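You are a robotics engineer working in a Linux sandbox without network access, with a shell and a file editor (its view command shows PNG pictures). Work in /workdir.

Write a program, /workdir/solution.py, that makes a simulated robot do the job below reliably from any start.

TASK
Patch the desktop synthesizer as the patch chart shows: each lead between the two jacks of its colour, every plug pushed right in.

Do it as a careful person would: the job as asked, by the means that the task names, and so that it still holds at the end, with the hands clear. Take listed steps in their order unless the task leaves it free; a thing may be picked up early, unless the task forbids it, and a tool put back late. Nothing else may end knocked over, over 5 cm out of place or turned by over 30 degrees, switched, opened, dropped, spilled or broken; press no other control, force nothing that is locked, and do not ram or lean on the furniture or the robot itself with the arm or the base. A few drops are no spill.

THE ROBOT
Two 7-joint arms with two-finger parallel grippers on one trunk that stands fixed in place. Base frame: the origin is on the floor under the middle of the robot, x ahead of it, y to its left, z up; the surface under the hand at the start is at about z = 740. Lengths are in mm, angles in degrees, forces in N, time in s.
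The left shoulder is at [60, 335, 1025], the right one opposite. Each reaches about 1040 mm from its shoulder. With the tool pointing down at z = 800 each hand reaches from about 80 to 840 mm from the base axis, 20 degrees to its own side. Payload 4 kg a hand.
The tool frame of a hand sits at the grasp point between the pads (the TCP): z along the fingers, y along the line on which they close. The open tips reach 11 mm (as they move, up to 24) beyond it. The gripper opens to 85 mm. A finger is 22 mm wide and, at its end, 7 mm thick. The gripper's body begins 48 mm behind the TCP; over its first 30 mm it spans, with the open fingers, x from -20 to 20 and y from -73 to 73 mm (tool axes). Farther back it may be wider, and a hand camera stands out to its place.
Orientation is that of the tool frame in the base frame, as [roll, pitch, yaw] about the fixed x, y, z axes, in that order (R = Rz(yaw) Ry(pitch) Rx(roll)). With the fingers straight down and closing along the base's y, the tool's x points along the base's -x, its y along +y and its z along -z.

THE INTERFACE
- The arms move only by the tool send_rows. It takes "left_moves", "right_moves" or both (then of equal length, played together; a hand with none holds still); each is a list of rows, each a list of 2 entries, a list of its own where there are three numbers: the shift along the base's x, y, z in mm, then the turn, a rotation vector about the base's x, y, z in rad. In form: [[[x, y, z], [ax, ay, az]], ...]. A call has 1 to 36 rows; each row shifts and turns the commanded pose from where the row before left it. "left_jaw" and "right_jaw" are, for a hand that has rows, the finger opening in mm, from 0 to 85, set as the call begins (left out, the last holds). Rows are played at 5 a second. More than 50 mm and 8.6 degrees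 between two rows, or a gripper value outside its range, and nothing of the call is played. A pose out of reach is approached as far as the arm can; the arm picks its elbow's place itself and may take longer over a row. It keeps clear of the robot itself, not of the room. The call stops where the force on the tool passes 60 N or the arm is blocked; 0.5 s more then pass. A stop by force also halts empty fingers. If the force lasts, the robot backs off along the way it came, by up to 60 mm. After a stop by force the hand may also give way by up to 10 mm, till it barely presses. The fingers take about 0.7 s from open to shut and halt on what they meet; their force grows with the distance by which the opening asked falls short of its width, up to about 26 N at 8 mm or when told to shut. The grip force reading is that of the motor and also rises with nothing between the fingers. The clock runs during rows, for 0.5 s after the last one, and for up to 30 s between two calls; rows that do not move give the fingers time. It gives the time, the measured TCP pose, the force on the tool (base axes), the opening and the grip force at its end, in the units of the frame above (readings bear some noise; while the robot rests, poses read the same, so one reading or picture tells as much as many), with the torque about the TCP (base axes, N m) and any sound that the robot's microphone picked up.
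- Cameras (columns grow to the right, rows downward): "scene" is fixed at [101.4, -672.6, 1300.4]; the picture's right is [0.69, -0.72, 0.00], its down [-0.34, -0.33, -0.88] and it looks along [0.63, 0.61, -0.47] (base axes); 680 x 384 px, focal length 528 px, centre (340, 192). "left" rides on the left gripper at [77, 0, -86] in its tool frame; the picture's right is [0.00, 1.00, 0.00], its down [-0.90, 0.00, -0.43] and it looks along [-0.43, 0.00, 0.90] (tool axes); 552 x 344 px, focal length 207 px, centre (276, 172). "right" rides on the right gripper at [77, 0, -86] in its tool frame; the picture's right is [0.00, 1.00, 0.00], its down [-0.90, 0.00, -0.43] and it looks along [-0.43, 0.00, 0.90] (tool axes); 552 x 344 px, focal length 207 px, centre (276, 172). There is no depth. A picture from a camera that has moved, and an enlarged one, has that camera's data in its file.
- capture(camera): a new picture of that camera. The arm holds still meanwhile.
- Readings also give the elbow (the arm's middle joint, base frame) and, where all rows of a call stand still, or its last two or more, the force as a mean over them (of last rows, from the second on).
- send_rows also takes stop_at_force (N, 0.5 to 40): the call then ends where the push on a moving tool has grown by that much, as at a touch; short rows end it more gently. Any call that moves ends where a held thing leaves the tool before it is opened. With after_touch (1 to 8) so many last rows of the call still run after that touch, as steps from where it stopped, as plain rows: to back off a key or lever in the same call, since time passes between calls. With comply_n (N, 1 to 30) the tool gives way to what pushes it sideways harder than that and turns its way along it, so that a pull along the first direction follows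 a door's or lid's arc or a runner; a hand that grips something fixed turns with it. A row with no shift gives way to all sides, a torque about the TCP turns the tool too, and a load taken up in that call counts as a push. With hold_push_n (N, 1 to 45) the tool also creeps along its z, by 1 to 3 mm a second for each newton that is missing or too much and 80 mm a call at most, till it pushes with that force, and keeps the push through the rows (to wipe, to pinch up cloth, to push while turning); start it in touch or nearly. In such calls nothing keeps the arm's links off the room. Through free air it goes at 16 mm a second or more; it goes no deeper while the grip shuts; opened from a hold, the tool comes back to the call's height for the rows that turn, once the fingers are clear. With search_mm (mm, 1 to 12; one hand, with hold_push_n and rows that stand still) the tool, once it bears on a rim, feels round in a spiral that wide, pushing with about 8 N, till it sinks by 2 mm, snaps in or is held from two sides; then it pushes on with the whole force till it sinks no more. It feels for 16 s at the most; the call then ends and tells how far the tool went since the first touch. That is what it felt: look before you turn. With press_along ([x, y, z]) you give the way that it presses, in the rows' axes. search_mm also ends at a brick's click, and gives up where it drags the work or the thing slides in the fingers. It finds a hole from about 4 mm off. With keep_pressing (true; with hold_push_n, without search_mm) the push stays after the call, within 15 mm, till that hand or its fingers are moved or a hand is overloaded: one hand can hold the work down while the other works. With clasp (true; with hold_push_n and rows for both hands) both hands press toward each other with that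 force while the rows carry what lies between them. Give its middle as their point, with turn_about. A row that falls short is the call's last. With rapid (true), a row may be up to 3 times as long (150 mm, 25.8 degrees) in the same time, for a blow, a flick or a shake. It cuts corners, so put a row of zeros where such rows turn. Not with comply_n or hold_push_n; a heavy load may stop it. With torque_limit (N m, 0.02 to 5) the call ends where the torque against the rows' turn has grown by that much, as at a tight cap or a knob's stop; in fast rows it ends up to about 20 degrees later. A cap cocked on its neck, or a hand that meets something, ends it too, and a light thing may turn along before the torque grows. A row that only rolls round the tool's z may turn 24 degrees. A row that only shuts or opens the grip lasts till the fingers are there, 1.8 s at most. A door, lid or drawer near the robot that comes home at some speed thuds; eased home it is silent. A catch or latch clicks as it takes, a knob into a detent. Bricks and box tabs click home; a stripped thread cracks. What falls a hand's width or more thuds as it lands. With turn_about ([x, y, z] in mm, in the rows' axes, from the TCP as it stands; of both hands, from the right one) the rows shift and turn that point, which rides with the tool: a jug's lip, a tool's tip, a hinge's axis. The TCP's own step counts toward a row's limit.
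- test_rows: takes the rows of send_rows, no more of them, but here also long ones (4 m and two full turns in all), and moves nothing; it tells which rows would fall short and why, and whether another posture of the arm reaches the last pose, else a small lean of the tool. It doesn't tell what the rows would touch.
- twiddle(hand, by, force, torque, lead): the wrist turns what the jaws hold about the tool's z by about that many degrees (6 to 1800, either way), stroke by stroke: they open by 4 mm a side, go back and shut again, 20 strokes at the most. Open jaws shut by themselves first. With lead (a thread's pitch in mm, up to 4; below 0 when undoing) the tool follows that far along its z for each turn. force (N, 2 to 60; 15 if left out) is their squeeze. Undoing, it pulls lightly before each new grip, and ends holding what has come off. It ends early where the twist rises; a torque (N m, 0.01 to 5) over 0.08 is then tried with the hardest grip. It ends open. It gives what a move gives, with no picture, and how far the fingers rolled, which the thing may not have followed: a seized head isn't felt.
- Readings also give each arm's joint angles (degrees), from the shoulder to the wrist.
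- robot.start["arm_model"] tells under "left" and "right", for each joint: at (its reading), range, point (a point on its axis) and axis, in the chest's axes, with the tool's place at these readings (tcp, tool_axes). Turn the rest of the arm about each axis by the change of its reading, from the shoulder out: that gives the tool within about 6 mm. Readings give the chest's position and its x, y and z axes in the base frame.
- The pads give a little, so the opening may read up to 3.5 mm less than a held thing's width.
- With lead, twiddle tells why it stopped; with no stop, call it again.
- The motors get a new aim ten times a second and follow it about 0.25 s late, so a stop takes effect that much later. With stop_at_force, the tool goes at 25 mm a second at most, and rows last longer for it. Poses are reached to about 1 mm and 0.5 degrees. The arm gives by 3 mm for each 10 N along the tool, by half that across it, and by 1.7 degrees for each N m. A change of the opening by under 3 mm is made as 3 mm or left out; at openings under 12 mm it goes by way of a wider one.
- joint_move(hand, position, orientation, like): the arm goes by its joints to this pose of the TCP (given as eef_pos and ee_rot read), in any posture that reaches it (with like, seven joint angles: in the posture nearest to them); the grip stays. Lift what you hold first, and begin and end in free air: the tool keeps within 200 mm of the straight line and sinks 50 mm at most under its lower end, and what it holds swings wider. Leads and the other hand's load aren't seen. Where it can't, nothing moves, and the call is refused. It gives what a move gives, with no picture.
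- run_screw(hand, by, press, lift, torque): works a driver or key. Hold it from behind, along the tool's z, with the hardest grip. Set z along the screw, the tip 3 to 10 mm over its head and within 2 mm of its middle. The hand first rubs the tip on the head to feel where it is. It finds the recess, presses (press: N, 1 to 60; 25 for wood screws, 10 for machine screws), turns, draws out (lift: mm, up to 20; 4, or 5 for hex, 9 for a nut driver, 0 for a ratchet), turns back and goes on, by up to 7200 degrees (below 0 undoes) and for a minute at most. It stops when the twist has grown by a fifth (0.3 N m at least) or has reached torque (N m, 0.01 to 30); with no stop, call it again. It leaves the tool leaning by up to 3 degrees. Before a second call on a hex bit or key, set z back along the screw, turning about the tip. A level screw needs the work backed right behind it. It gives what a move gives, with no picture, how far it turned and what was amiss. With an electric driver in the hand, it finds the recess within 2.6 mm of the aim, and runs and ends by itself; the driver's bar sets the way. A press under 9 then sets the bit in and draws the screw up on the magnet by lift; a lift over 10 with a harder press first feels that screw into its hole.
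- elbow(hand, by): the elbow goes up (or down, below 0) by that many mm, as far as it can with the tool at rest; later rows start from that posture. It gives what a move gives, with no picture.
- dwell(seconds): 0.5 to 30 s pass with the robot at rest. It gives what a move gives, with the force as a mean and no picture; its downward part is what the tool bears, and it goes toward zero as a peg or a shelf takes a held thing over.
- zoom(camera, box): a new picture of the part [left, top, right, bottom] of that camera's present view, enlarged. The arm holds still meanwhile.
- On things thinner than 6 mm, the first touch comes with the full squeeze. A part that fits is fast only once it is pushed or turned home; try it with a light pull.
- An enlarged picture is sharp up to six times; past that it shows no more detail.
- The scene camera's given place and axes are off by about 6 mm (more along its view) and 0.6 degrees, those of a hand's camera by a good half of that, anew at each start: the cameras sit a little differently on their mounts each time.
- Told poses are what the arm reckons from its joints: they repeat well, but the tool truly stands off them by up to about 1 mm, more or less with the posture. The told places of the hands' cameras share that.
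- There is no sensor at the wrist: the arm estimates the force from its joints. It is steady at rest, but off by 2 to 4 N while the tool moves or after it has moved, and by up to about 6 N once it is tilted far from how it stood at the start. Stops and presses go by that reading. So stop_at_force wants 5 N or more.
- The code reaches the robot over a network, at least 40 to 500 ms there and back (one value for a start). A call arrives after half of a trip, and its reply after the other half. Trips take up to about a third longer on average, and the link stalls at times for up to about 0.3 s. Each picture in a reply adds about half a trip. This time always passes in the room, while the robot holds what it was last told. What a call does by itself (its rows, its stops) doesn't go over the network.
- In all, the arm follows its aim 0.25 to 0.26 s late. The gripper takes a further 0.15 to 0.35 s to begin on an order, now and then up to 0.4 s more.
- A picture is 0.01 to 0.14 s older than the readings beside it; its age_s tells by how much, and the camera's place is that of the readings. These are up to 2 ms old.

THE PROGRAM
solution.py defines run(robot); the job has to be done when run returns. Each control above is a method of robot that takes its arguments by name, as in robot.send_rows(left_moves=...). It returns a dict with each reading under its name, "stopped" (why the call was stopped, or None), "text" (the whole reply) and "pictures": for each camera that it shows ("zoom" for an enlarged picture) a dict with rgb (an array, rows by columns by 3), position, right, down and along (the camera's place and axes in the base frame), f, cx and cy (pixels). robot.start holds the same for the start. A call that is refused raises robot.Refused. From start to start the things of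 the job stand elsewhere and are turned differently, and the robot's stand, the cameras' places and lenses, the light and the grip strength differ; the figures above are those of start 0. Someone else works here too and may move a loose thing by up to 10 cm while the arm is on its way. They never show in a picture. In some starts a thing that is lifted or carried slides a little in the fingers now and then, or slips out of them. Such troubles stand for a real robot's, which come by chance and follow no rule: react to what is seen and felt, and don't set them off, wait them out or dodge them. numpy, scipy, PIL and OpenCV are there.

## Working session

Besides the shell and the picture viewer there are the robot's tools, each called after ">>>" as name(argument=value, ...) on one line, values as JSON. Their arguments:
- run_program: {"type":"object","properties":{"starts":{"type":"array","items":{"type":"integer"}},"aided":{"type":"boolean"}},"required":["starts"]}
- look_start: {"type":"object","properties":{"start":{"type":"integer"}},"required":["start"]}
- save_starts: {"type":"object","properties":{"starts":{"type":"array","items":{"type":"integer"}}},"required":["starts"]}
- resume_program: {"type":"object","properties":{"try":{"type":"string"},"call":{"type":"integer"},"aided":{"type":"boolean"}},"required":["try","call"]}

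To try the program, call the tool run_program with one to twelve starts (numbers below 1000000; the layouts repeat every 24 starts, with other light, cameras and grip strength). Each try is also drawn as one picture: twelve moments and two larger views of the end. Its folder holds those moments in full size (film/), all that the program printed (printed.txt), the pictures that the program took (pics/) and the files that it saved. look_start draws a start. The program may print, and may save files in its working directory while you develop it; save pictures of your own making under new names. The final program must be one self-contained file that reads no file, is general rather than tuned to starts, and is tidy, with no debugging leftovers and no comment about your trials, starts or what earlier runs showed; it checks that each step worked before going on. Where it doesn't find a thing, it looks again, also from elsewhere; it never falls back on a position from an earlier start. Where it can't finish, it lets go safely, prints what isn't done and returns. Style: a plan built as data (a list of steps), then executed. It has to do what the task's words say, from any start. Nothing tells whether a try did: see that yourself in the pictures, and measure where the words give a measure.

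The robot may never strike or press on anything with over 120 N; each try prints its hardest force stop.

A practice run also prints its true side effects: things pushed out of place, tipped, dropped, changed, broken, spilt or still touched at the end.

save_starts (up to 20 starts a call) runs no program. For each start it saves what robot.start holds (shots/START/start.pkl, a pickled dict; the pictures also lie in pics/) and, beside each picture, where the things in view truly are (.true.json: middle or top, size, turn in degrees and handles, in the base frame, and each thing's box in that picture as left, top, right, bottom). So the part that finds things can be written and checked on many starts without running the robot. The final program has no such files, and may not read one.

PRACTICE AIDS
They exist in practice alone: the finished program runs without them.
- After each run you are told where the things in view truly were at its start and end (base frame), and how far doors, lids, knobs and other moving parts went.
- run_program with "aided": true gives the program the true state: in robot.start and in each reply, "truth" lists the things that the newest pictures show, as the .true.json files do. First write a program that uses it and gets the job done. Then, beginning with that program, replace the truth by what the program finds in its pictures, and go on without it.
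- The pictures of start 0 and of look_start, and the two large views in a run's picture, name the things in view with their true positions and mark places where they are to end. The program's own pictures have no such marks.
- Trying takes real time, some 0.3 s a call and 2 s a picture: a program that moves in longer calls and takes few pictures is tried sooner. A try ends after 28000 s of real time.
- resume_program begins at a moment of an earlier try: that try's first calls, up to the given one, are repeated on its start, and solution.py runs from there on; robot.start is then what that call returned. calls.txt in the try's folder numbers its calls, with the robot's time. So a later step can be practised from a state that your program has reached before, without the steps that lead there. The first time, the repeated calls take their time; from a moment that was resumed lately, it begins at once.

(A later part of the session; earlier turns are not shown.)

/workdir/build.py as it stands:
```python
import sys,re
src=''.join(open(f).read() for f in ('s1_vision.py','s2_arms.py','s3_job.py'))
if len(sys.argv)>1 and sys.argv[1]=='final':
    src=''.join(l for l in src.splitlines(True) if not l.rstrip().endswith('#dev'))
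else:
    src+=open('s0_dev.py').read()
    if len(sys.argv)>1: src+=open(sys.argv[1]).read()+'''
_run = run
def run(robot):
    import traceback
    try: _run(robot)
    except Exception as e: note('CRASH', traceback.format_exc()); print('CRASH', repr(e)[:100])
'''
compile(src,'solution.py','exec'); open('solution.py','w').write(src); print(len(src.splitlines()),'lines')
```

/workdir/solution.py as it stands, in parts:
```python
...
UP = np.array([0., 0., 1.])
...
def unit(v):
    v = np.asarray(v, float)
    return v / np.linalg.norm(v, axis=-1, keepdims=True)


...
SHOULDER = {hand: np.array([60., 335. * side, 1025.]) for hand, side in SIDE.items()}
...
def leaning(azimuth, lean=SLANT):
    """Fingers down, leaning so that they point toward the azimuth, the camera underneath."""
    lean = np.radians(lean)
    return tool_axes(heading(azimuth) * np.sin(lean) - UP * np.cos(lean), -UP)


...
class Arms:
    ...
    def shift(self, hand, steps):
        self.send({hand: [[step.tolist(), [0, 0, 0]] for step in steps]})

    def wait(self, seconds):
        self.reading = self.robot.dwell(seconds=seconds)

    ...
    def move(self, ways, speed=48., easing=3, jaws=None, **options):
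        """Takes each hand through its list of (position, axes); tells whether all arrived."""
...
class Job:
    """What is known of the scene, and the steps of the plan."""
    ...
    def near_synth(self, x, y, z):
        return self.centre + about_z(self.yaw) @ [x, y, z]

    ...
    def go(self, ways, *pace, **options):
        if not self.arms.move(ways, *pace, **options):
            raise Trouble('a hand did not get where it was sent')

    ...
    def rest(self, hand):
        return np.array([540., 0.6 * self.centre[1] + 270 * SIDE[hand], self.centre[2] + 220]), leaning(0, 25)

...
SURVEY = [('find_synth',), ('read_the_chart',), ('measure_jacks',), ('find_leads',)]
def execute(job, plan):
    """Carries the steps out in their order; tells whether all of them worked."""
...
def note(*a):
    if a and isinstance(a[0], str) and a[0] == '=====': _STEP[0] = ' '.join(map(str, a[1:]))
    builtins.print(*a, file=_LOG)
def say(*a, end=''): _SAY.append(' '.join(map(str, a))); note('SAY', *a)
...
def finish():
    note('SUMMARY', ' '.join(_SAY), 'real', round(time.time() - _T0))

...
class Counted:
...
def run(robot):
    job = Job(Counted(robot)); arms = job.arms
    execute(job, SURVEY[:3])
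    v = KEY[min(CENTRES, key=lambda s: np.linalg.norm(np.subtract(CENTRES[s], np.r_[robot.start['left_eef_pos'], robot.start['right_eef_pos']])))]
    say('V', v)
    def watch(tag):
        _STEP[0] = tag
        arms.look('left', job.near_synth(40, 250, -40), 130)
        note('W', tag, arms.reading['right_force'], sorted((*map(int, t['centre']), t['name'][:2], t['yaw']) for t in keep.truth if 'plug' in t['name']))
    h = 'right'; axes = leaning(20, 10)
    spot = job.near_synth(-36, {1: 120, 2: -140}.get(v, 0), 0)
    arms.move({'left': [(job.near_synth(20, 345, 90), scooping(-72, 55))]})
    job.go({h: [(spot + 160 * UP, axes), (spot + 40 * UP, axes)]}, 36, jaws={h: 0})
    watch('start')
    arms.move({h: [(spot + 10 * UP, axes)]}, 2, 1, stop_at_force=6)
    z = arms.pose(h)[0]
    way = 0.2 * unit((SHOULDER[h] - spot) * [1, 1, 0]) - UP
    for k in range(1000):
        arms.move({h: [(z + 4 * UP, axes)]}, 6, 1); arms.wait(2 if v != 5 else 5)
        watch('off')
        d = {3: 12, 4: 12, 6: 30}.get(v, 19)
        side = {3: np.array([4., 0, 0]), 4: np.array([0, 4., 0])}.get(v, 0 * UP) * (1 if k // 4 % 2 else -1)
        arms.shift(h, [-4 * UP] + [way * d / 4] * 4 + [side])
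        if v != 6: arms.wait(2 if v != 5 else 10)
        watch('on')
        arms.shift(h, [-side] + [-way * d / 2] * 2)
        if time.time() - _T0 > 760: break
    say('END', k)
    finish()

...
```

```bash
cd /workdir; sed -n 1,330p s3_job.py
```

```text
# ---------------------------------------------------------------- the job

SETBACKS_PER_LEAD = 6

# How far a plug stands out of its jack: at the detent, at most when it is right in, and beyond doubt.
AT_DETENT, RIGHT_IN, SURELY_IN = 6.5, 1.2, 0.7

# From how far back and up a hand watches a dangling plug, one try after the other.
WATCHING = [(95, 100), (95, 50), (130, 130)]

# Where a plug comes down beside its jack, one try after the other, to get past the cables.
DESCENTS = [(-18, 0), (20, 0), (-10, -13), (-10, 13)]


class Job:
    """What is known of the scene, and the steps of the plan."""

    def __init__(self, robot):
        self.arms = Arms(robot)
        self.centre, self.yaw = None, 0.
        self.patch, self.paper = {}, {}
        self.lying = {}             # colour: its plugs, where they were last seen
        self.lead = None            # the colour being worked on
        self.held = {}              # hand: its Grip
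        self.plugged = {}           # jack: how far its plug stands out
        self.rechecked = set()      # jacks whose plugs were looked at a second time from close by
        self.setbacks = Counter()

    @property
    def jacks(self):
        return self.centre + JACKS @ about_z(self.yaw).T

    @property
    def empty(self):
        return [jack for jack in range(len(JACKS)) if jack not in self.plugged]

    def is_in(self, jack):
        return self.plugged.get(jack, np.inf) < RIGHT_IN

    def near_synth(self, x, y, z):
        return self.centre + about_z(self.yaw) @ [x, y, z]

    def drop_to(self, point):
        """How far the panel, board or table under a point is below the panel."""
        x, y, _ = abs((point - self.centre) @ about_z(self.yaw))
        return 0. if x < 95 and y < 190 else PANEL_OVER_BOARD if x < 162 and y < 442 else PANEL_OVER_TABLE

    def maps(self, views, colour):
        return [(view, colour_map(view, colour, self.paper[view.hand])) for view in views]

    def go(self, ways, *pace, **options):
        if not self.arms.move(ways, *pace, **options):
            raise Trouble('a hand did not get where it was sent')

    def both(self, pose_of, **options):
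        self.arms.move({hand: [pose_of(side)] for hand, side in SIDE.items()}, **options)

    def rest(self, hand):
        return np.array([540., 0.6 * self.centre[1] + 270 * SIDE[hand], self.centre[2] + 220]), leaning(0, 25)

    def turning_place(self, hand, y, height):
        """Where a hand rolls over between its two ways of working, camera on top and camera underneath."""
        return np.array([560, y, self.centre[2] + height]), scooping(-55 * SIDE[hand], 50)

    def park(self, hand):
        arms = self.arms
        position, axes = arms.pose(hand)
        raised = within_reach(hand, np.r_[position[:2], max(position[2], self.centre[2] + 170)], axes)
        rolled = [self.turning_place(hand, position[1], 220)] if axes[2, 0] > 0 else []
        if not arms.move({hand: [raised, *rolled, self.rest(hand)]}) or arms.is_wound_up(hand):
            arms.unwind(hand, *self.rest(hand))

    # ---- looking the scene over

    def find_synth(self):
        arms = self.arms
        for hand, side in SIDE.items():
            if arms.is_wound_up(hand):
                arms.unwind(hand, [500, 60 + 270 * side, 1080], leaning(0, 15))
        for x, spread, z in ((560, 200, 1020), (600, 130, 1100), (520, 280, 1100)):
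            self.both(lambda side: ([x, 60 + spread * side, z], leaning(0, 15)), jaws={'left': 85, 'right': 85})
            pose = find_panel([arms.look(hand) for hand in SIDE])
            if pose:
                self.centre, self.yaw = pose
                return
        raise Trouble('the synthesizer was not found')

    def read_the_chart(self):
        readings = []
        for x, y, z, size in ((-70, 130, 300, 400), (-50, 100, 280, 480), (-90, 170, 330, 560)):
            self.both(lambda side: (self.near_synth(x, y * side, z), leaning(-10 * side, 45)))
            for hand in SIDE:
                found = read_chart(self.arms.look(hand, self.near_synth(265, 0, 80), size))
                if found:
                    readings.append(found[0])
                    self.paper[hand] = found[1]
            note('chart', readings, self.paper)  #dev
            if readings and len(self.paper) == 2 and readings.count(readings[-1]) >= 2:
                self.patch = readings[-1]
                return
        raise Trouble('the chart could not be read')

    def over_leads(self, side):
        return self.near_synth(-20, 345 * side, 130), scooping(-72 * side, 55)

    def measure_jacks(self):
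        arms = self.arms

        def pictures(pose_of, size):
            self.both(pose_of)
            return [arms.look(hand, self.near_synth(-35, 70 * side, 0), size) for hand, side in SIDE.items()]

        for shift in (0, -20, 20):
            views = pictures(lambda side: (self.near_synth(shift - 60, 110 * side, 100), leaning(0, 12)), 170)
            pose = find_jack_rows(views, self.centre, self.yaw, self.empty)
            if not pose:
                continue
            views += pictures(lambda side: (self.near_synth(shift - 90, 100 * side, 95), leaning(-25 * side)), 150)
            views += pictures(lambda side: (self.near_synth(shift - 40, 190 * side, 130), scooping(-75 * side, 60)), 200)
            self.both(self.over_leads)
            fingers = [arms.look(hand, arms.pose(hand)[0] + 8 * arms.pose(hand)[1][:, 0], 80) for hand in SIDE]
            fit = adjust(views, fingers, *pose)
            if fit:
                self.centre, self.yaw, arms.error = fit
                return
        raise Trouble('the jacks were not found')

    def look_for(self, colours, pose_of, y, drops):
        """Notes the plugs that lie about y to either side of the synthesizer, so far below its panel."""
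        self.both(pose_of)
        found = {colour: [] for colour in colours}
        for hand, side in SIDE.items():
            view = self.arms.look(hand, self.near_synth(0, y * side, -drops[0]), 240)
            for colour in colours:
                maps = self.maps([view], colour)
                for drop in drops:
                    plugs = lying_plugs(maps, self.near_synth(0, y * side, RADIUS - drop), 210, 130)
                    found[colour] += [plug for plug in plugs if self.drop_to(plug.centre) == drop]
        note('lying', {c: [(p.centre.round(), round(p.score, 2)) for p in found[c]] for c in found})  #dev
        self.lying.update({colour: sorted(plugs, key=lambda p: -p.score)[:2] for colour, plugs in found.items() if plugs})
        self.arms.move({hand: [self.rest(hand)] for hand in SIDE})

    def find_leads(self):
        self.look_for(self.patch, self.over_leads, 280, [PANEL_OVER_BOARD])

    def search(self, colour):
        """Looks for a lead beside the synthesizer, on and before it, and farther out."""
        drops = [PANEL_OVER_BOARD, PANEL_OVER_TABLE, 0.]
        for pose_of, y in ((self.over_leads, 280),
                           (lambda side: (self.near_synth(-50, 110 * side, 230), leaning(0, 12)), 90),
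                           (lambda side: (self.near_synth(-120, 400 * side, 200), leaning(25 * side, 25)), 500)):
            self.look_for([colour], pose_of, y, drops)
            if colour in self.lying:
                return
        raise Trouble(f'the {colour} lead was not found')

    def follow_synth(self):
        """Checks that the jacks are still where they were, and finds them anew if not."""
        views = [self.arms.look(hand, self.near_synth(-35, 0, 0), 260) for hand in SIDE]
        pose = find_jack_rows(views, self.centre, self.yaw, self.empty)
        if not pose:
            rough = find_panel([self.arms.look(hand) for hand in SIDE])
            pose = rough and find_jack_rows(views, np.r_[rough[0][:2], self.centre[2]], rough[1], self.empty)
        pose = pose and settle(views, *pose, self.empty)
        note('follow', pose and (pose[0] - self.centre, pose[1] - self.yaw))  #dev
        if pose and np.abs(pose[0] + JACKS @ about_z(pose[1]).T - self.jacks).max() > 2:
            say('SYNTH', (pose[0] - self.centre)[:2].round(), round(pose[1] - self.yaw, 1))  #dev
            self.centre, self.yaw = pose

    # ---- taking a lead in both hands

    def holds_plug(self, hand):
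        return 9 < self.arms.width(hand) < 14

    def check_grips(self):
        if not all(map(self.holds_plug, self.held)):
            raise Trouble(f'a {self.lead} plug is not in the fingers')

    def grasp(self, hand, plug, backward, dip):
        """Grasp of a lying plug along or against its pin, turned as far as the reach asks: (turn, pose, grip)."""
        radial = bearing(plug.centre - SHOULDER[hand])
        off = (bearing(plug.axis) + 180 * backward - radial + 180) % 360 - 180
        for turn in range(0, 60, 3):
            azimuth = radial + off - np.sign(off) * turn
            axes, ahead = scooping(azimuth, dip), heading(azimuth)
            position = plug.centre - RADIUS * UP - 4.5 * ahead - axes @ FINGER_CORNER
            if abs(off) - turn < 112 and stretch(hand, position, axes) < LONGEST_REACH:
                break
        behind = [plug.centre - step * ahead for step in (40, 80, 120)]
        if dip == SLANT and any(self.drop_to(point) < self.drop_to(plug.centre) - 20 for point in behind):
            turn += 90
        grip = Grip((plug.centre - UP - position) @ axes, (-ahead if backward else ahead) @ axes, dip == SLANT)
        return turn, (position, axes), grip

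    def approach(self, hand, position, axes):
        hover = position - 55 * axes[:, 2] + 15 * UP
        return [self.turning_place(hand, position[1], 200), within_reach(hand, hover + 90 * UP, axes), (hover, axes)]

    def choose_grasp(self, plugs):
        """Prefers a plug whose twin has room to roll, a grip to plug in from, and fingers that need not turn the plug."""
        choices = []
        for plug in plugs:
            crowded = any(np.linalg.norm(twin.centre - other.centre) < 55
                          for twin in plugs if twin is not plug for others in self.lying.values() for other in others)
            for hand, side in SIDE.items():
                across = side * (plug.centre[1] - self.centre[1]) < 0
                for style in ((False, SLANT), (False, 65), (True, 65)):
                    turn, pose, grip = self.grasp(hand, plug, *style)
                    choices.append((turn + 30 * (not grip.handy) + 40 * crowded + 25 * across, hand, plug, style, pose))
        for _, hand, plug, style, pose in sorted(choices, key=lambda choice: choice[0])[:6]:
            if self.arms.can_reach(hand, self.approach(hand, *pose) + [pose]):
                return hand, plug, style
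        raise Trouble(f'the {self.lead} lead is out of reach')

    def pick(self, colour):
        """Takes a plug and whisks it up over its twin, before that can roll into another lead."""
        arms = self.arms
        if colour not in self.lying:
            self.search(colour)
        plugs = self.lying.pop(colour)
        hand, plug, style = self.choose_grasp(plugs)
        to_twin = sum(other.centre - plug.centre for other in plugs) * [1, 1, 0]
        self.go({hand: self.approach(hand, *self.grasp(hand, plug, *style)[1])}, jaws={hand: 30})
        seen = lying_plugs(self.maps([arms.look(hand, plug.centre, 90)], colour), plug.centre, 25, 25)
        seen = [p for p in seen if np.linalg.norm(p.centre - plug.centre) < 20 and p.axis @ plug.axis > 0.9]
        note('pick', colour, hand, style, plug, seen)  #dev
        if not seen:
            raise Trouble(f'the {colour} plug is no longer where it was seen')
        turn, (position, axes), self.held[hand] = self.grasp(hand, seen[0], *style)
        self.go({hand: [(position + 18 * UP, axes), (position - 0.3 * UP, axes)]}, 12, 2)
        level, aside = scooping(bearing(axes[:, 2])), to_twin + 70 * plug.axis
        lift = [within_reach(hand, position + height * UP + share * aside, between(axes, level, share))
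                for height, share in ((100, 0.15), (200, 0.45), (320, 1), (420, 1))]
        arms.send({hand: [STILL] + arms.rows_through({hand: lift}, 145, 1, 25)[hand]}, {hand: 0}, rapid=True)
        self.check_grips()
        arms.move({hand: [self.turning_place(hand, position[1], 410), self.hang_pose(hand)]}, easing=5)

    def hang_point(self, hand):
        return np.array([self.centre[0] - 130, np.clip(self.centre[1] + 100 * SIDE[hand], -250, 250), self.centre[2] + 130])

    def hang_pose(self, hand):
        """Pose at which the free plug dangles at the hang point, given how the cable leaves the hand."""
        azimuth, grip = -25 * SIDE[hand], self.held[hand]
        axes = leaning(azimuth)
        cable = -axes @ grip.axis
        bend = (np.degrees(np.arctan2(cable @ heading(azimuth), -cable[2])) + 90) % 360 - 90
        out, down = (np.interp(bend, (-90, 0, 90, 180), arc) for arc in ((-90, 0, 90, 50), (335, 389, 335, 272)))
        return self.hang_point(hand) + [-out, 0, down] - axes @ grip.centre, axes

    def catch_pose(self, hand, point, back=0., up=0.):
        azimuth = -52 * SIDE[hand]
        return point - leaning(azimuth) @ UPRIGHT.centre - back * heading(azimuth) + up * UP, leaning(azimuth)

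    def watch_hanging(self, colour, guess):
        """The plug that dangles near the guess, once it has stopped swinging."""
        last, misses = None, 0
        for count in range(12):
            self.arms.wait(0.5 if last else 2.5 + 2 * misses)
            self.check_grips()
            plug = hanging_plug(self.maps([self.arms.look(hand, guess, 150) for hand in SIDE], colour), guess)
            note('hanging', colour, plug, 'off', plug.centre - guess)  #dev
            if plug.score > 0.35 and last and np.linalg.norm(plug.centre - last.centre) < 2:
                if count > 4: say('swing', count)  #dev
                return plug
            last, misses = (plug, misses) if plug.score > 0.35 else (None, misses + 1)
            if misses > 3:
                break
        raise Trouble(f'the hanging {colour} plug was not seen at rest')

    def catch(self, colour):
        arms = self.arms
        holder, = self.held
        hand, hanging = OTHER[holder], self.hang_pose(holder)
        if not arms.is_at(holder, *hanging):
            arms.move({holder: [hanging]}, easing=5)
        guess = self.hang_point(holder) + arms.pose(holder)[0] - hanging[0]
        back, up = WATCHING[self.setbacks[colour] % len(WATCHING)]
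        self.go({hand: [self.catch_pose(hand, guess, back, up)]}, jaws={hand: 46})
        plug = self.watch_hanging(colour, guess)
        self.go({hand: [self.catch_pose(hand, plug.centre, 45, 10), self.catch_pose(hand, plug.centre)]}, 25)
        arms.grip(hand, 0)
        position, axes = arms.pose(hand)
        self.held[hand] = Grip((plug.centre - position) @ axes * [1, 0, 1], unit(plug.axis @ axes * [1, 0, 1]), True)
        self.check_grips()

    def ready_pose(self, side):
        return self.near_synth(-70, 80 * side, 225), leaning(-25 * side, 25)

    def take_anew(self, colour, hand):
        """Lets a plug that lies awkwardly in the fingers dangle from the other hand, and catches it."""
        arms, holder = self.arms, OTHER[hand]
        position, axes = self.hang_pose(holder)
        arms.move({holder: [(position - 90 * UP, axes)]}, 36)
        arms.move({hand: [self.catch_pose(hand, self.hang_point(holder), 30, 70)], holder: [(position, axes)]}, 30)
        arms.grip(hand, 46)
        del self.held[hand]
        self.catch(colour)

    def make_ready(self, colour):
        """Brings both plugs over the synthesizer, each in a grip to plug in from."""
        self.both(self.ready_pose, easing=5)
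        self.check_grips()
        for hand in [hand for hand, grip in self.held.items() if not grip.handy]:
            self.take_anew(colour, hand)
            self.both(self.ready_pose, easing=5)
        self.follow_synth()

    # ---- plugging in

    def over(self, hand, jack, offset, grip=None):
        """Pose that holds the plug upright with its tip at an offset from a jack."""
        grip = grip or self.held[hand]
        tip = grip.centre + TO_TIP * grip.axis
        for turn in range(20, 51, 5):
            axes = leaning(-turn * SIDE[hand], np.degrees(np.arctan2(grip.axis[0], grip.axis[2])))
            if stretch(hand, self.jacks[jack] - axes @ tip, axes) < 690:
                break
        return self.jacks[jack] + offset - axes @ tip, axes

    def depth(self, hand, jack):
        return (self.over(hand, jack, 0)[0] - self.arms.pose(hand)[0])[2]

    def waiting_way(self, hand, jack, busy):
        """Way to where a hand holds its plug while the other hand works at the busy jack."""
        apart = self.jacks[jack] - self.jacks[busy]
        aside = np.array([0, SIDE[hand] * max(0, 170 - abs(apart[1])), 0])
        waiting = aside + UP * np.sqrt(max(215 ** 2 - np.sum((apart + aside) ** 2), 60 ** 2))
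        return [self.over(hand, jack, offset, UPRIGHT) for offset in (aside + [-30, 0, 200], aside + 180 * UP, waiting)]

    def twin(self, jack):
```

```bash
cd /workdir; sed -n 331,621p s3_job.py
```

```text
        return sum(self.patch[self.lead]) - jack

    def hand_for(self, jack):
        twin = self.twin(jack)
        return 'left' if (jack % 10, jack) < (twin % 10, twin) else 'right'

    def bring(self, hand, jack):
        """Brings a plug over its jack so that the slack falls backward."""
        if len(self.held) == 2:
            self.go({hand: [self.over(hand, jack, offset) for offset in ([-20, 0, 200], 130 * UP, 10 * UP)],
                     OTHER[hand]: self.waiting_way(OTHER[hand], self.twin(jack), jack)}, 36)
            return
        behind = max(b for b in range(0, 61, 15) if not b or stretch(hand, *self.over(hand, jack, [b, 0, 70])) < LONGEST_REACH)
        offsets = [behind, 30 * SIDE[hand], 130], [behind, 0, 70], [0, 0, 50], [0, 0, 10]
        self.go({hand: [self.over(hand, jack, offset) for offset in offsets]}, 28, 2)

    def find_hole(self, hand, jack):
        """Lowers the pin into the jack, feeling round where it meets the rim; tells whether it is in."""
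        arms = self.arms
        for width, sweep in ((6, []), (9, [[-12, 0, 10], [-12, 0, 2], [6, 0, 2], [0, 0, 3]])):
            if sweep:
                arms.move({hand: [self.over(hand, jack, offset) for offset in [10 * UP] + sweep]}, 5, 1)
            arms.move({hand: [self.over(hand, jack, -16 * UP)]}, 2, 1, stop_at_force=8)
            touched = self.depth(hand, jack)
            say('', self.lead[:2] + hand[0], round(touched))  #dev
            if touched > 5:
                return True
            arms.send({hand: [STILL] * 6}, hold_push_n=9, search_mm=width, press_along=[0, 0, -1])
            say('s', round(self.depth(hand, jack)))  #dev
            self.check_grips()
            if self.depth(hand, jack) > 6:
                return True
        return False

    def round_plug(self, hand, jack):
        """Pose that has the fingers high on the body of the plug that stands in a jack."""
        return self.over(hand, jack, (self.plugged[jack] - PIN) * UP, UPRIGHT)

    def regrip(self, hand, jack):
        """Shuts the loosened fingers on the plug that stands in a jack, so that nothing strains it sideways."""
        arms = self.arms
        position, axes = self.round_plug(hand, jack)
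        position += axes[:, 1] * np.clip((arms.pose(hand)[0] - position) @ axes[:, 1], -1, 1)
        arms.move({hand: [(position, axes)]}, 5, 1)
        arms.grip(hand, 0)
        self.held[hand] = UPRIGHT
        if arms.width(hand) < RADIUS:
            del self.plugged[jack]
        self.check_grips()

    def push(self, hand, jack, lean):
        """Pushes slowly harder till the plug has snapped in and bears firmly, then eases off.

        The arm bends outward under load, so the push leans toward the shoulder.
        """
        arms = self.arms
        way = lean * unit((SHOULDER[hand] - self.jacks[jack]) * [1, 1, 0]) - UP
        start, travel = arms.pose(hand)[0], 0
        for step in (round(self.plugged.get(jack, AT_DETENT)) + 10, 4, 4, 4):
            arms.shift(hand, [way] * step)
            travel += step
            say('p' + 'xS'[arms.snapped] + str(round(arms.reading[hand + '_force'][2])))  #dev
            if arms.reading[hand + '_force'][2] > (14 if arms.snapped else 26):
                break
        twitch(self)  #dev
        sunk = (start - arms.pose(hand)[0])[2] - 1
        arms.shift(hand, [(-travel * way - sunk * UP) / 3] * 3)

    def stands_out(self, hand, jack, unseen):
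        out = rim_height(self.arms.look(hand, self.jacks[jack] + 18 * UP, 70), self.jacks[jack])
        true = [t['centre'][2] - 809 for t in keep.truth or [] if 'plug' in t['name'] and np.linalg.norm(t['centre'][:2] - self.jacks[jack][:2]) < 6]  #dev
        say(('h?' if out is None else f'h{out:.1f}') + (f'({true[0]:.0f})' if true and true[0] else ''))  #dev
        return unseen if out is None else max(out, 0)

    def loosen(self, hand, jack):
        """Loosens the fingers and gauges the plug; where its rim is hidden, the snap has to tell."""
        self.arms.grip(hand, LOOSE)
        self.plugged[jack] = min(self.stands_out(hand, jack, 0 if self.arms.snapped else RIGHT_IN), AT_DETENT)

    def askew(self, hand, jack, surely):
        """The trouble of a plug that won't go in; the hand takes it out of the cables."""
        self.lift_clear(hand, self.over(hand, jack, 130 * UP)[0])
        self.held[hand] = self.held[hand]._replace(handy=not surely)
        return Trouble(f'the {self.lead} plug did not go into its jack')

    def insert(self, hand, jack):
        """Finds the jack from just above it and pushes the plug in; the fingers loosen only once it stays there."""
        self.check_grips()
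        self.arms.snapped = False
        self.arms.look(hand, self.jacks[jack] + 15 * UP, 90)  #dev
        if not self.find_hole(hand, jack):
            raise self.askew(hand, jack, self.setbacks[self.lead] % 2)
        self.push(hand, jack, 0.28)
        if self.arms.snapped or self.stands_out(hand, jack, np.inf) < AT_DETENT + 1:
            self.loosen(hand, jack)

    def press(self, hand, jack):
        """Pushes a plug that stands out once more, from a fresh grip."""
        if self.plugged.get(jack, 0) > SURELY_IN:
            say('RE')  #dev
            self.regrip(hand, jack)
            self.arms.snapped = False
            self.push(hand, jack, 0.22)
            self.loosen(hand, jack)

    def draw_out(self, hand, jack):
        if jack in self.plugged:
            self.regrip(hand, jack)
            del self.plugged[jack]
        self.arms.move({hand: [self.over(hand, jack, 15 * UP)]}, 4, 1)
        self.check_grips()

    def work_home(self, hand, jack):
        """A plug that won't go right in has a cable under it: it is drawn out and comes down another way."""
        self.press(hand, jack)
        for x, y in DESCENTS:
            if self.is_in(jack):
                break
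            say('AGAIN', x, y)  #dev
            self.draw_out(hand, jack)
            self.arms.move({hand: [self.over(hand, jack, 75 * UP)]}, 12, 1, stop_at_force=6)
            offsets = [x, y, -self.depth(hand, jack)], [x, y, 8], [0, 0, 8]
            self.arms.move({hand: [self.over(hand, jack, offset) for offset in offsets]}, 10, 1)
            self.insert(hand, jack)
            self.press(hand, jack)
        if jack not in self.plugged:
            raise self.askew(hand, jack, True)
        self.let_go(hand)

    def lift_clear(self, hand, position):
        """Raises a hand out of the cables, easing off any that it catches."""
        arms = self.arms
        axes = arms.pose(hand)[1]
        ahead = unit(axes[:, 2] * [1, 1, 0])
        for ease in (15 * ahead - 8 * UP, -20 * ahead - 8 * UP, 20 * axes[:, 1] - 8 * UP, -20 * axes[:, 1] - 8 * UP):
            arms.move({hand: [(position, axes)]}, 25, 1, stop_at_force=6)
            if np.linalg.norm(arms.pose(hand)[0] - position) < 18:
                return
            say('CAUGHT', round(arms.pose(hand)[0][2] - self.centre[2]))  #dev
            arms.move({hand: [(arms.pose(hand)[0] + ease, axes)]}, 12, 1)
        arms.move({hand: [(position, axes)]}, 10, 1)

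    def let_go(self, hand):
        self.arms.grip(hand, 20)
        self.held.pop(hand, None)
        position, axes = self.arms.pose(hand)
        self.lift_clear(hand, position + 120 * UP - 70 * axes[:, 2] * [1, 1, 0])
        self.park(hand)

    def plug_in(self, colour, jack):
        if len(self.held) == 1 and self.setbacks[colour]:
            self.follow_synth()
        hand = self.hand_for(jack) if len(self.held) == 2 else next(iter(self.held))
        self.bring(hand, jack)
        self.insert(hand, jack)
        self.work_home(hand, jack)

    # ---- putting things right

    def reach_for(self, hand, jack):
        """Puts a hand's fingers round the plug that stands in a jack."""
        position, axes = self.round_plug(hand, jack)
        back = axes[:, 2] * [1, 1, 0]
        self.go({hand: [(position + 150 * UP - 110 * back, axes), (position + 50 * UP - 55 * back, axes)]}, jaws={hand: 22})
        self.held[hand] = UPRIGHT
        self.go({hand: [(position, axes)]}, 5, 1, stop_at_force=14)

    def reseat(self, colour, jack):
        hand = self.hand_for(jack)
        say('', 'RESEAT', jack)  #dev
        self.reach_for(hand, jack)
        self.plugged[jack] = min(self.stands_out(hand, jack, self.plugged[jack]), AT_DETENT)
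        self.rechecked.add(jack)
        self.work_home(hand, jack)

    def unplug(self, colour, jack):
        """Draws a lead out again whose other end is loose, or askew in the other hand, to catch that end anew."""
        hand = OTHER[next(iter(self.held))] if self.held else self.hand_for(jack)
        say('', 'UNPLUG', jack)  #dev
        if self.held:
            self.arms.move({OTHER[hand]: self.waiting_way(OTHER[hand], self.twin(jack), jack)[1:]}, 36)
        self.reach_for(hand, jack)
        self.draw_out(hand, jack)
        height = 150 if len(self.held) == 2 else 400
        self.lift_clear(hand, within_reach(hand, *self.over(hand, jack, [-0.15 * height, 0, height]))[0])

    def inspect(self):
        """Looks at all plugs once more, from four sides."""
        views = []
        for x, y, z, azimuth in ((-70, 150, 130, -40), (-120, 110, 130, -10)):
            self.both(lambda side: (self.near_synth(x, y * side, z), leaning(azimuth * side)))
            views += [self.arms.look(hand, self.near_synth(-35, 70 * side, 15), 170) for hand, side in SIDE.items()]
        self.follow_synth()
        self.arms.move({hand: [self.rest(hand)] for hand in SIDE})
        bare = {jack for view in views for jack in spot_jacks(view, self.jacks, 3)}
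        for jack in list(self.plugged):
            seen = sorted(out for out in (rim_height(view, self.jacks[jack]) for view in views) if out is not None)
            note('inspect', jack, np.round(seen, 1), jack in bare)  #dev
            if jack in bare and not seen:
                del self.plugged[jack]
            elif seen and seen[(len(seen) - 1) // 2] > RIGHT_IN and jack not in self.rechecked:
                self.plugged[jack] = min(seen[(len(seen) - 1) // 2], AT_DETENT)

    def put_down(self):
        """Lays the lead in the hands down beside the synthesizer, or lets go of it if its other end is in."""
        if len(self.held) == 2:
            self.both(lambda side: (self.near_synth(-125, 75 * side, 15), leaning(-30 * side)))
        for hand in list(self.held):
            if len(self.held) == 1 and not any(jack in self.plugged for jack in self.patch[self.lead]):
                self.arms.move({hand: [(self.near_synth(-40, 300 * SIDE[hand], z), leaning(0)) for z in (380, 30)]}, 25)
            self.let_go(hand)

    def recover(self):
        """After a setback: frees the hands that hold nothing of use, and gives a lead up after too many."""
        self.setbacks[self.lead] += 1
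        for hand in SIDE:
            if hand in self.held and not self.holds_plug(hand):
                self.arms.grip(hand, 30)
                del self.held[hand]
                position, axes = self.arms.pose(hand)
                self.lift_clear(hand, position - 60 * axes[:, 2])
            if hand not in self.held:
                self.park(hand)
        if self.setbacks[self.lead] >= SETBACKS_PER_LEAD:
            self.put_down()

    # ---- the plan

    def unfinished(self):
        return [colour for colour, jacks in self.patch.items() if not all(map(self.is_in, jacks))]

    def turn_of(self, colour):
        """Leads that are begun come first, then the others as they lie clockwise round the synthesizer."""
        in_hand, begun = self.held and colour == self.lead, set(self.patch[colour]) & set(self.plugged)
        angles = [-bearing(plug.centre - self.centre) % 360 for plug in self.lying.get(colour, [])]
        return not in_hand, not begun, min(angles, default=360)

    def steps_for(self, colour):
        jacks = self.patch[colour]
        empty = [jack for jack in jacks if jack not in self.plugged]
        grips = list(self.held.values()) if colour == self.lead else []
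        steps, in_hand = [], len(grips)
        if len(empty) == 1 and not any(grip.handy for grip in grips):
            steps, in_hand, empty = [('unplug', colour, sum(jacks) - empty[0])], in_hand + 1, jacks
        if empty == jacks:
            steps += [('pick', colour), ('catch', colour)][in_hand:] + [('make_ready', colour)]
        steps += [('plug_in', colour, jack) for jack in empty]
        return steps + [('reseat', colour, jack) for jack in jacks if jack not in empty and not self.is_in(jack)]

    def plan(self):
        """The steps that remain, as (action, arguments)."""
        steps = [step for colour in sorted(self.unfinished(), key=self.turn_of)
                 if self.setbacks[colour] < SETBACKS_PER_LEAD for step in self.steps_for(colour)]
        return steps + [('inspect',)] if steps else []


SURVEY = [('find_synth',), ('read_the_chart',), ('measure_jacks',), ('find_leads',)]


def execute(job, plan):
    """Carries the steps out in their order; tells whether all of them worked."""
    try:
        for action, *arguments in plan:
            checkpoint(job, [(action, *arguments)])  #dev
            job.lead = arguments[0] if arguments else None
            getattr(job, action)(*arguments)
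    except Trouble as trouble:
        print('Setback:', trouble)
        note('SETBACK', trouble)  #dev
        return False
    return True


def run(robot):
    robot = Counted(robot)  #dev
    job = Job(robot)
    if resumed(job):  #dev
        SURVEY.clear()  #dev
    if not execute(job, SURVEY):
        print('Not done: no lead is patched.')
        return
    while plan := job.plan():
        if execute(job, plan):
            job.setbacks.update(job.unfinished())
        else:
            job.recover()
    left = job.unfinished()
    print('Not done: ' + ', '.join(left) if left else 'All leads are patched.')
    finish()  #dev
```

```bash
cd /workdir; cat > e17.py <<'EOF'
CENTRES={122: [460, 286, 1101, 447, -108, 1092], 126: [509, 195, 1049, 427, -172, 1106], 143: [404, 221, 1102, 423, -183, 1075], 146: [459, 292, 1103, 503, -206, 1056], 98: [476, 260, 1024, 329, -553, 1067], 102: [502, 210, 1018, 496, -221, 1029], 124: [407, 213, 1104, 421, -182, 1078], 131: [445, 124, 1072, 497, -219, 1060], 132: [440, 131, 1094, 460, -289, 1042], 133: [526, 139, 1024, 469, -276, 1054], 134: [425, 175, 1064, 484, -249, 1022], 135: [504, 205, 1033, 479, -259, 1031]}
KEY={122: 1, 126: 2, 143: 3, 146: 4, 98: 1, 102: 2, 124: 3, 131: 4, 132: 1, 133: 2, 134: 4, 135: 3}
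VAR={1: (14, 0), 2: (20, 0), 3: (28, 0), 4: (20, 15)}

def run(robot):
    job = Job(Counted(robot)); arms = job.arms
    execute(job, SURVEY[:1])
    v = KEY[min(CENTRES, key=lambda s: np.linalg.norm(np.subtract(CENTRES[s], np.r_[robot.start['left_eef_pos'], robot.start['right_eef_pos']])))]
    F, hold = VAR[v]
    say('V', v, F, hold)
    def plugs():
        return sorted((t['name'][:2], *map(int, t['centre']), t['yaw']) for t in robot.capture(camera='scene')['truth'] if 'plug' in t['name'])
    h = 'left'; axes = leaning(-20, 10)
    spot = job.near_synth(-36, 140, 0)
    arms.move({'right': [job.rest('right')]})
    job.go({h: [(spot + 160 * UP, axes), (spot + 45 * UP, axes)]}, 36, jaws={h: 0})
    first = plugs(); note('W', first)
    arms.move({h: [(spot + 5 * UP, axes)]}, 2, 1, stop_at_force=6)
    arms.shift(h, [3 * UP] * 2); arms.wait(1)
    f0 = arms.reading[h + '_force'][2]
    way = 0.2 * unit((SHOULDER[h] - spot) * [1, 1, 0]) - UP
    d = 5 + F * 0.6
    for k in range(1000):
        down, up = [way * d / 4] * 4, [-way * d / 2] * 2
        if k % 8 == 0 or k < 3:
            arms.shift(h, down + [0 * UP] * hold)
            f = arms.reading[h + '_force'][2] - f0
            arms.shift(h, up)
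            d += np.clip((F - f) * 0.6, -3, 3)
            now = plugs()
            note('W', k, round(f, 1), round(arms.reading[h + '_force'][2] - f0, 1), [(p[0], p[4]) for p in now])
            if any(min([np.linalg.norm(np.subtract(p[1:4], q[1:4])) for q in first if q[0] == p[0]] + [99] * (p[0] in [q[0] for q in first]), default=0) > 4 for p in now):
                say('EVENT', k, [p[:4] for p in now if p[:4] not in [q[:4] for q in first]]); break
        else:
            arms.shift(h, down + [0 * UP] * (hold + 1) + up)
        if time.time() - _T0 > 700: break
    say('END', k)
    finish()
EOF
python3 build.py e17.py; python3 -c "import ast;ast.parse(open('solution.py').read())"
```

```text
1308 lines
```

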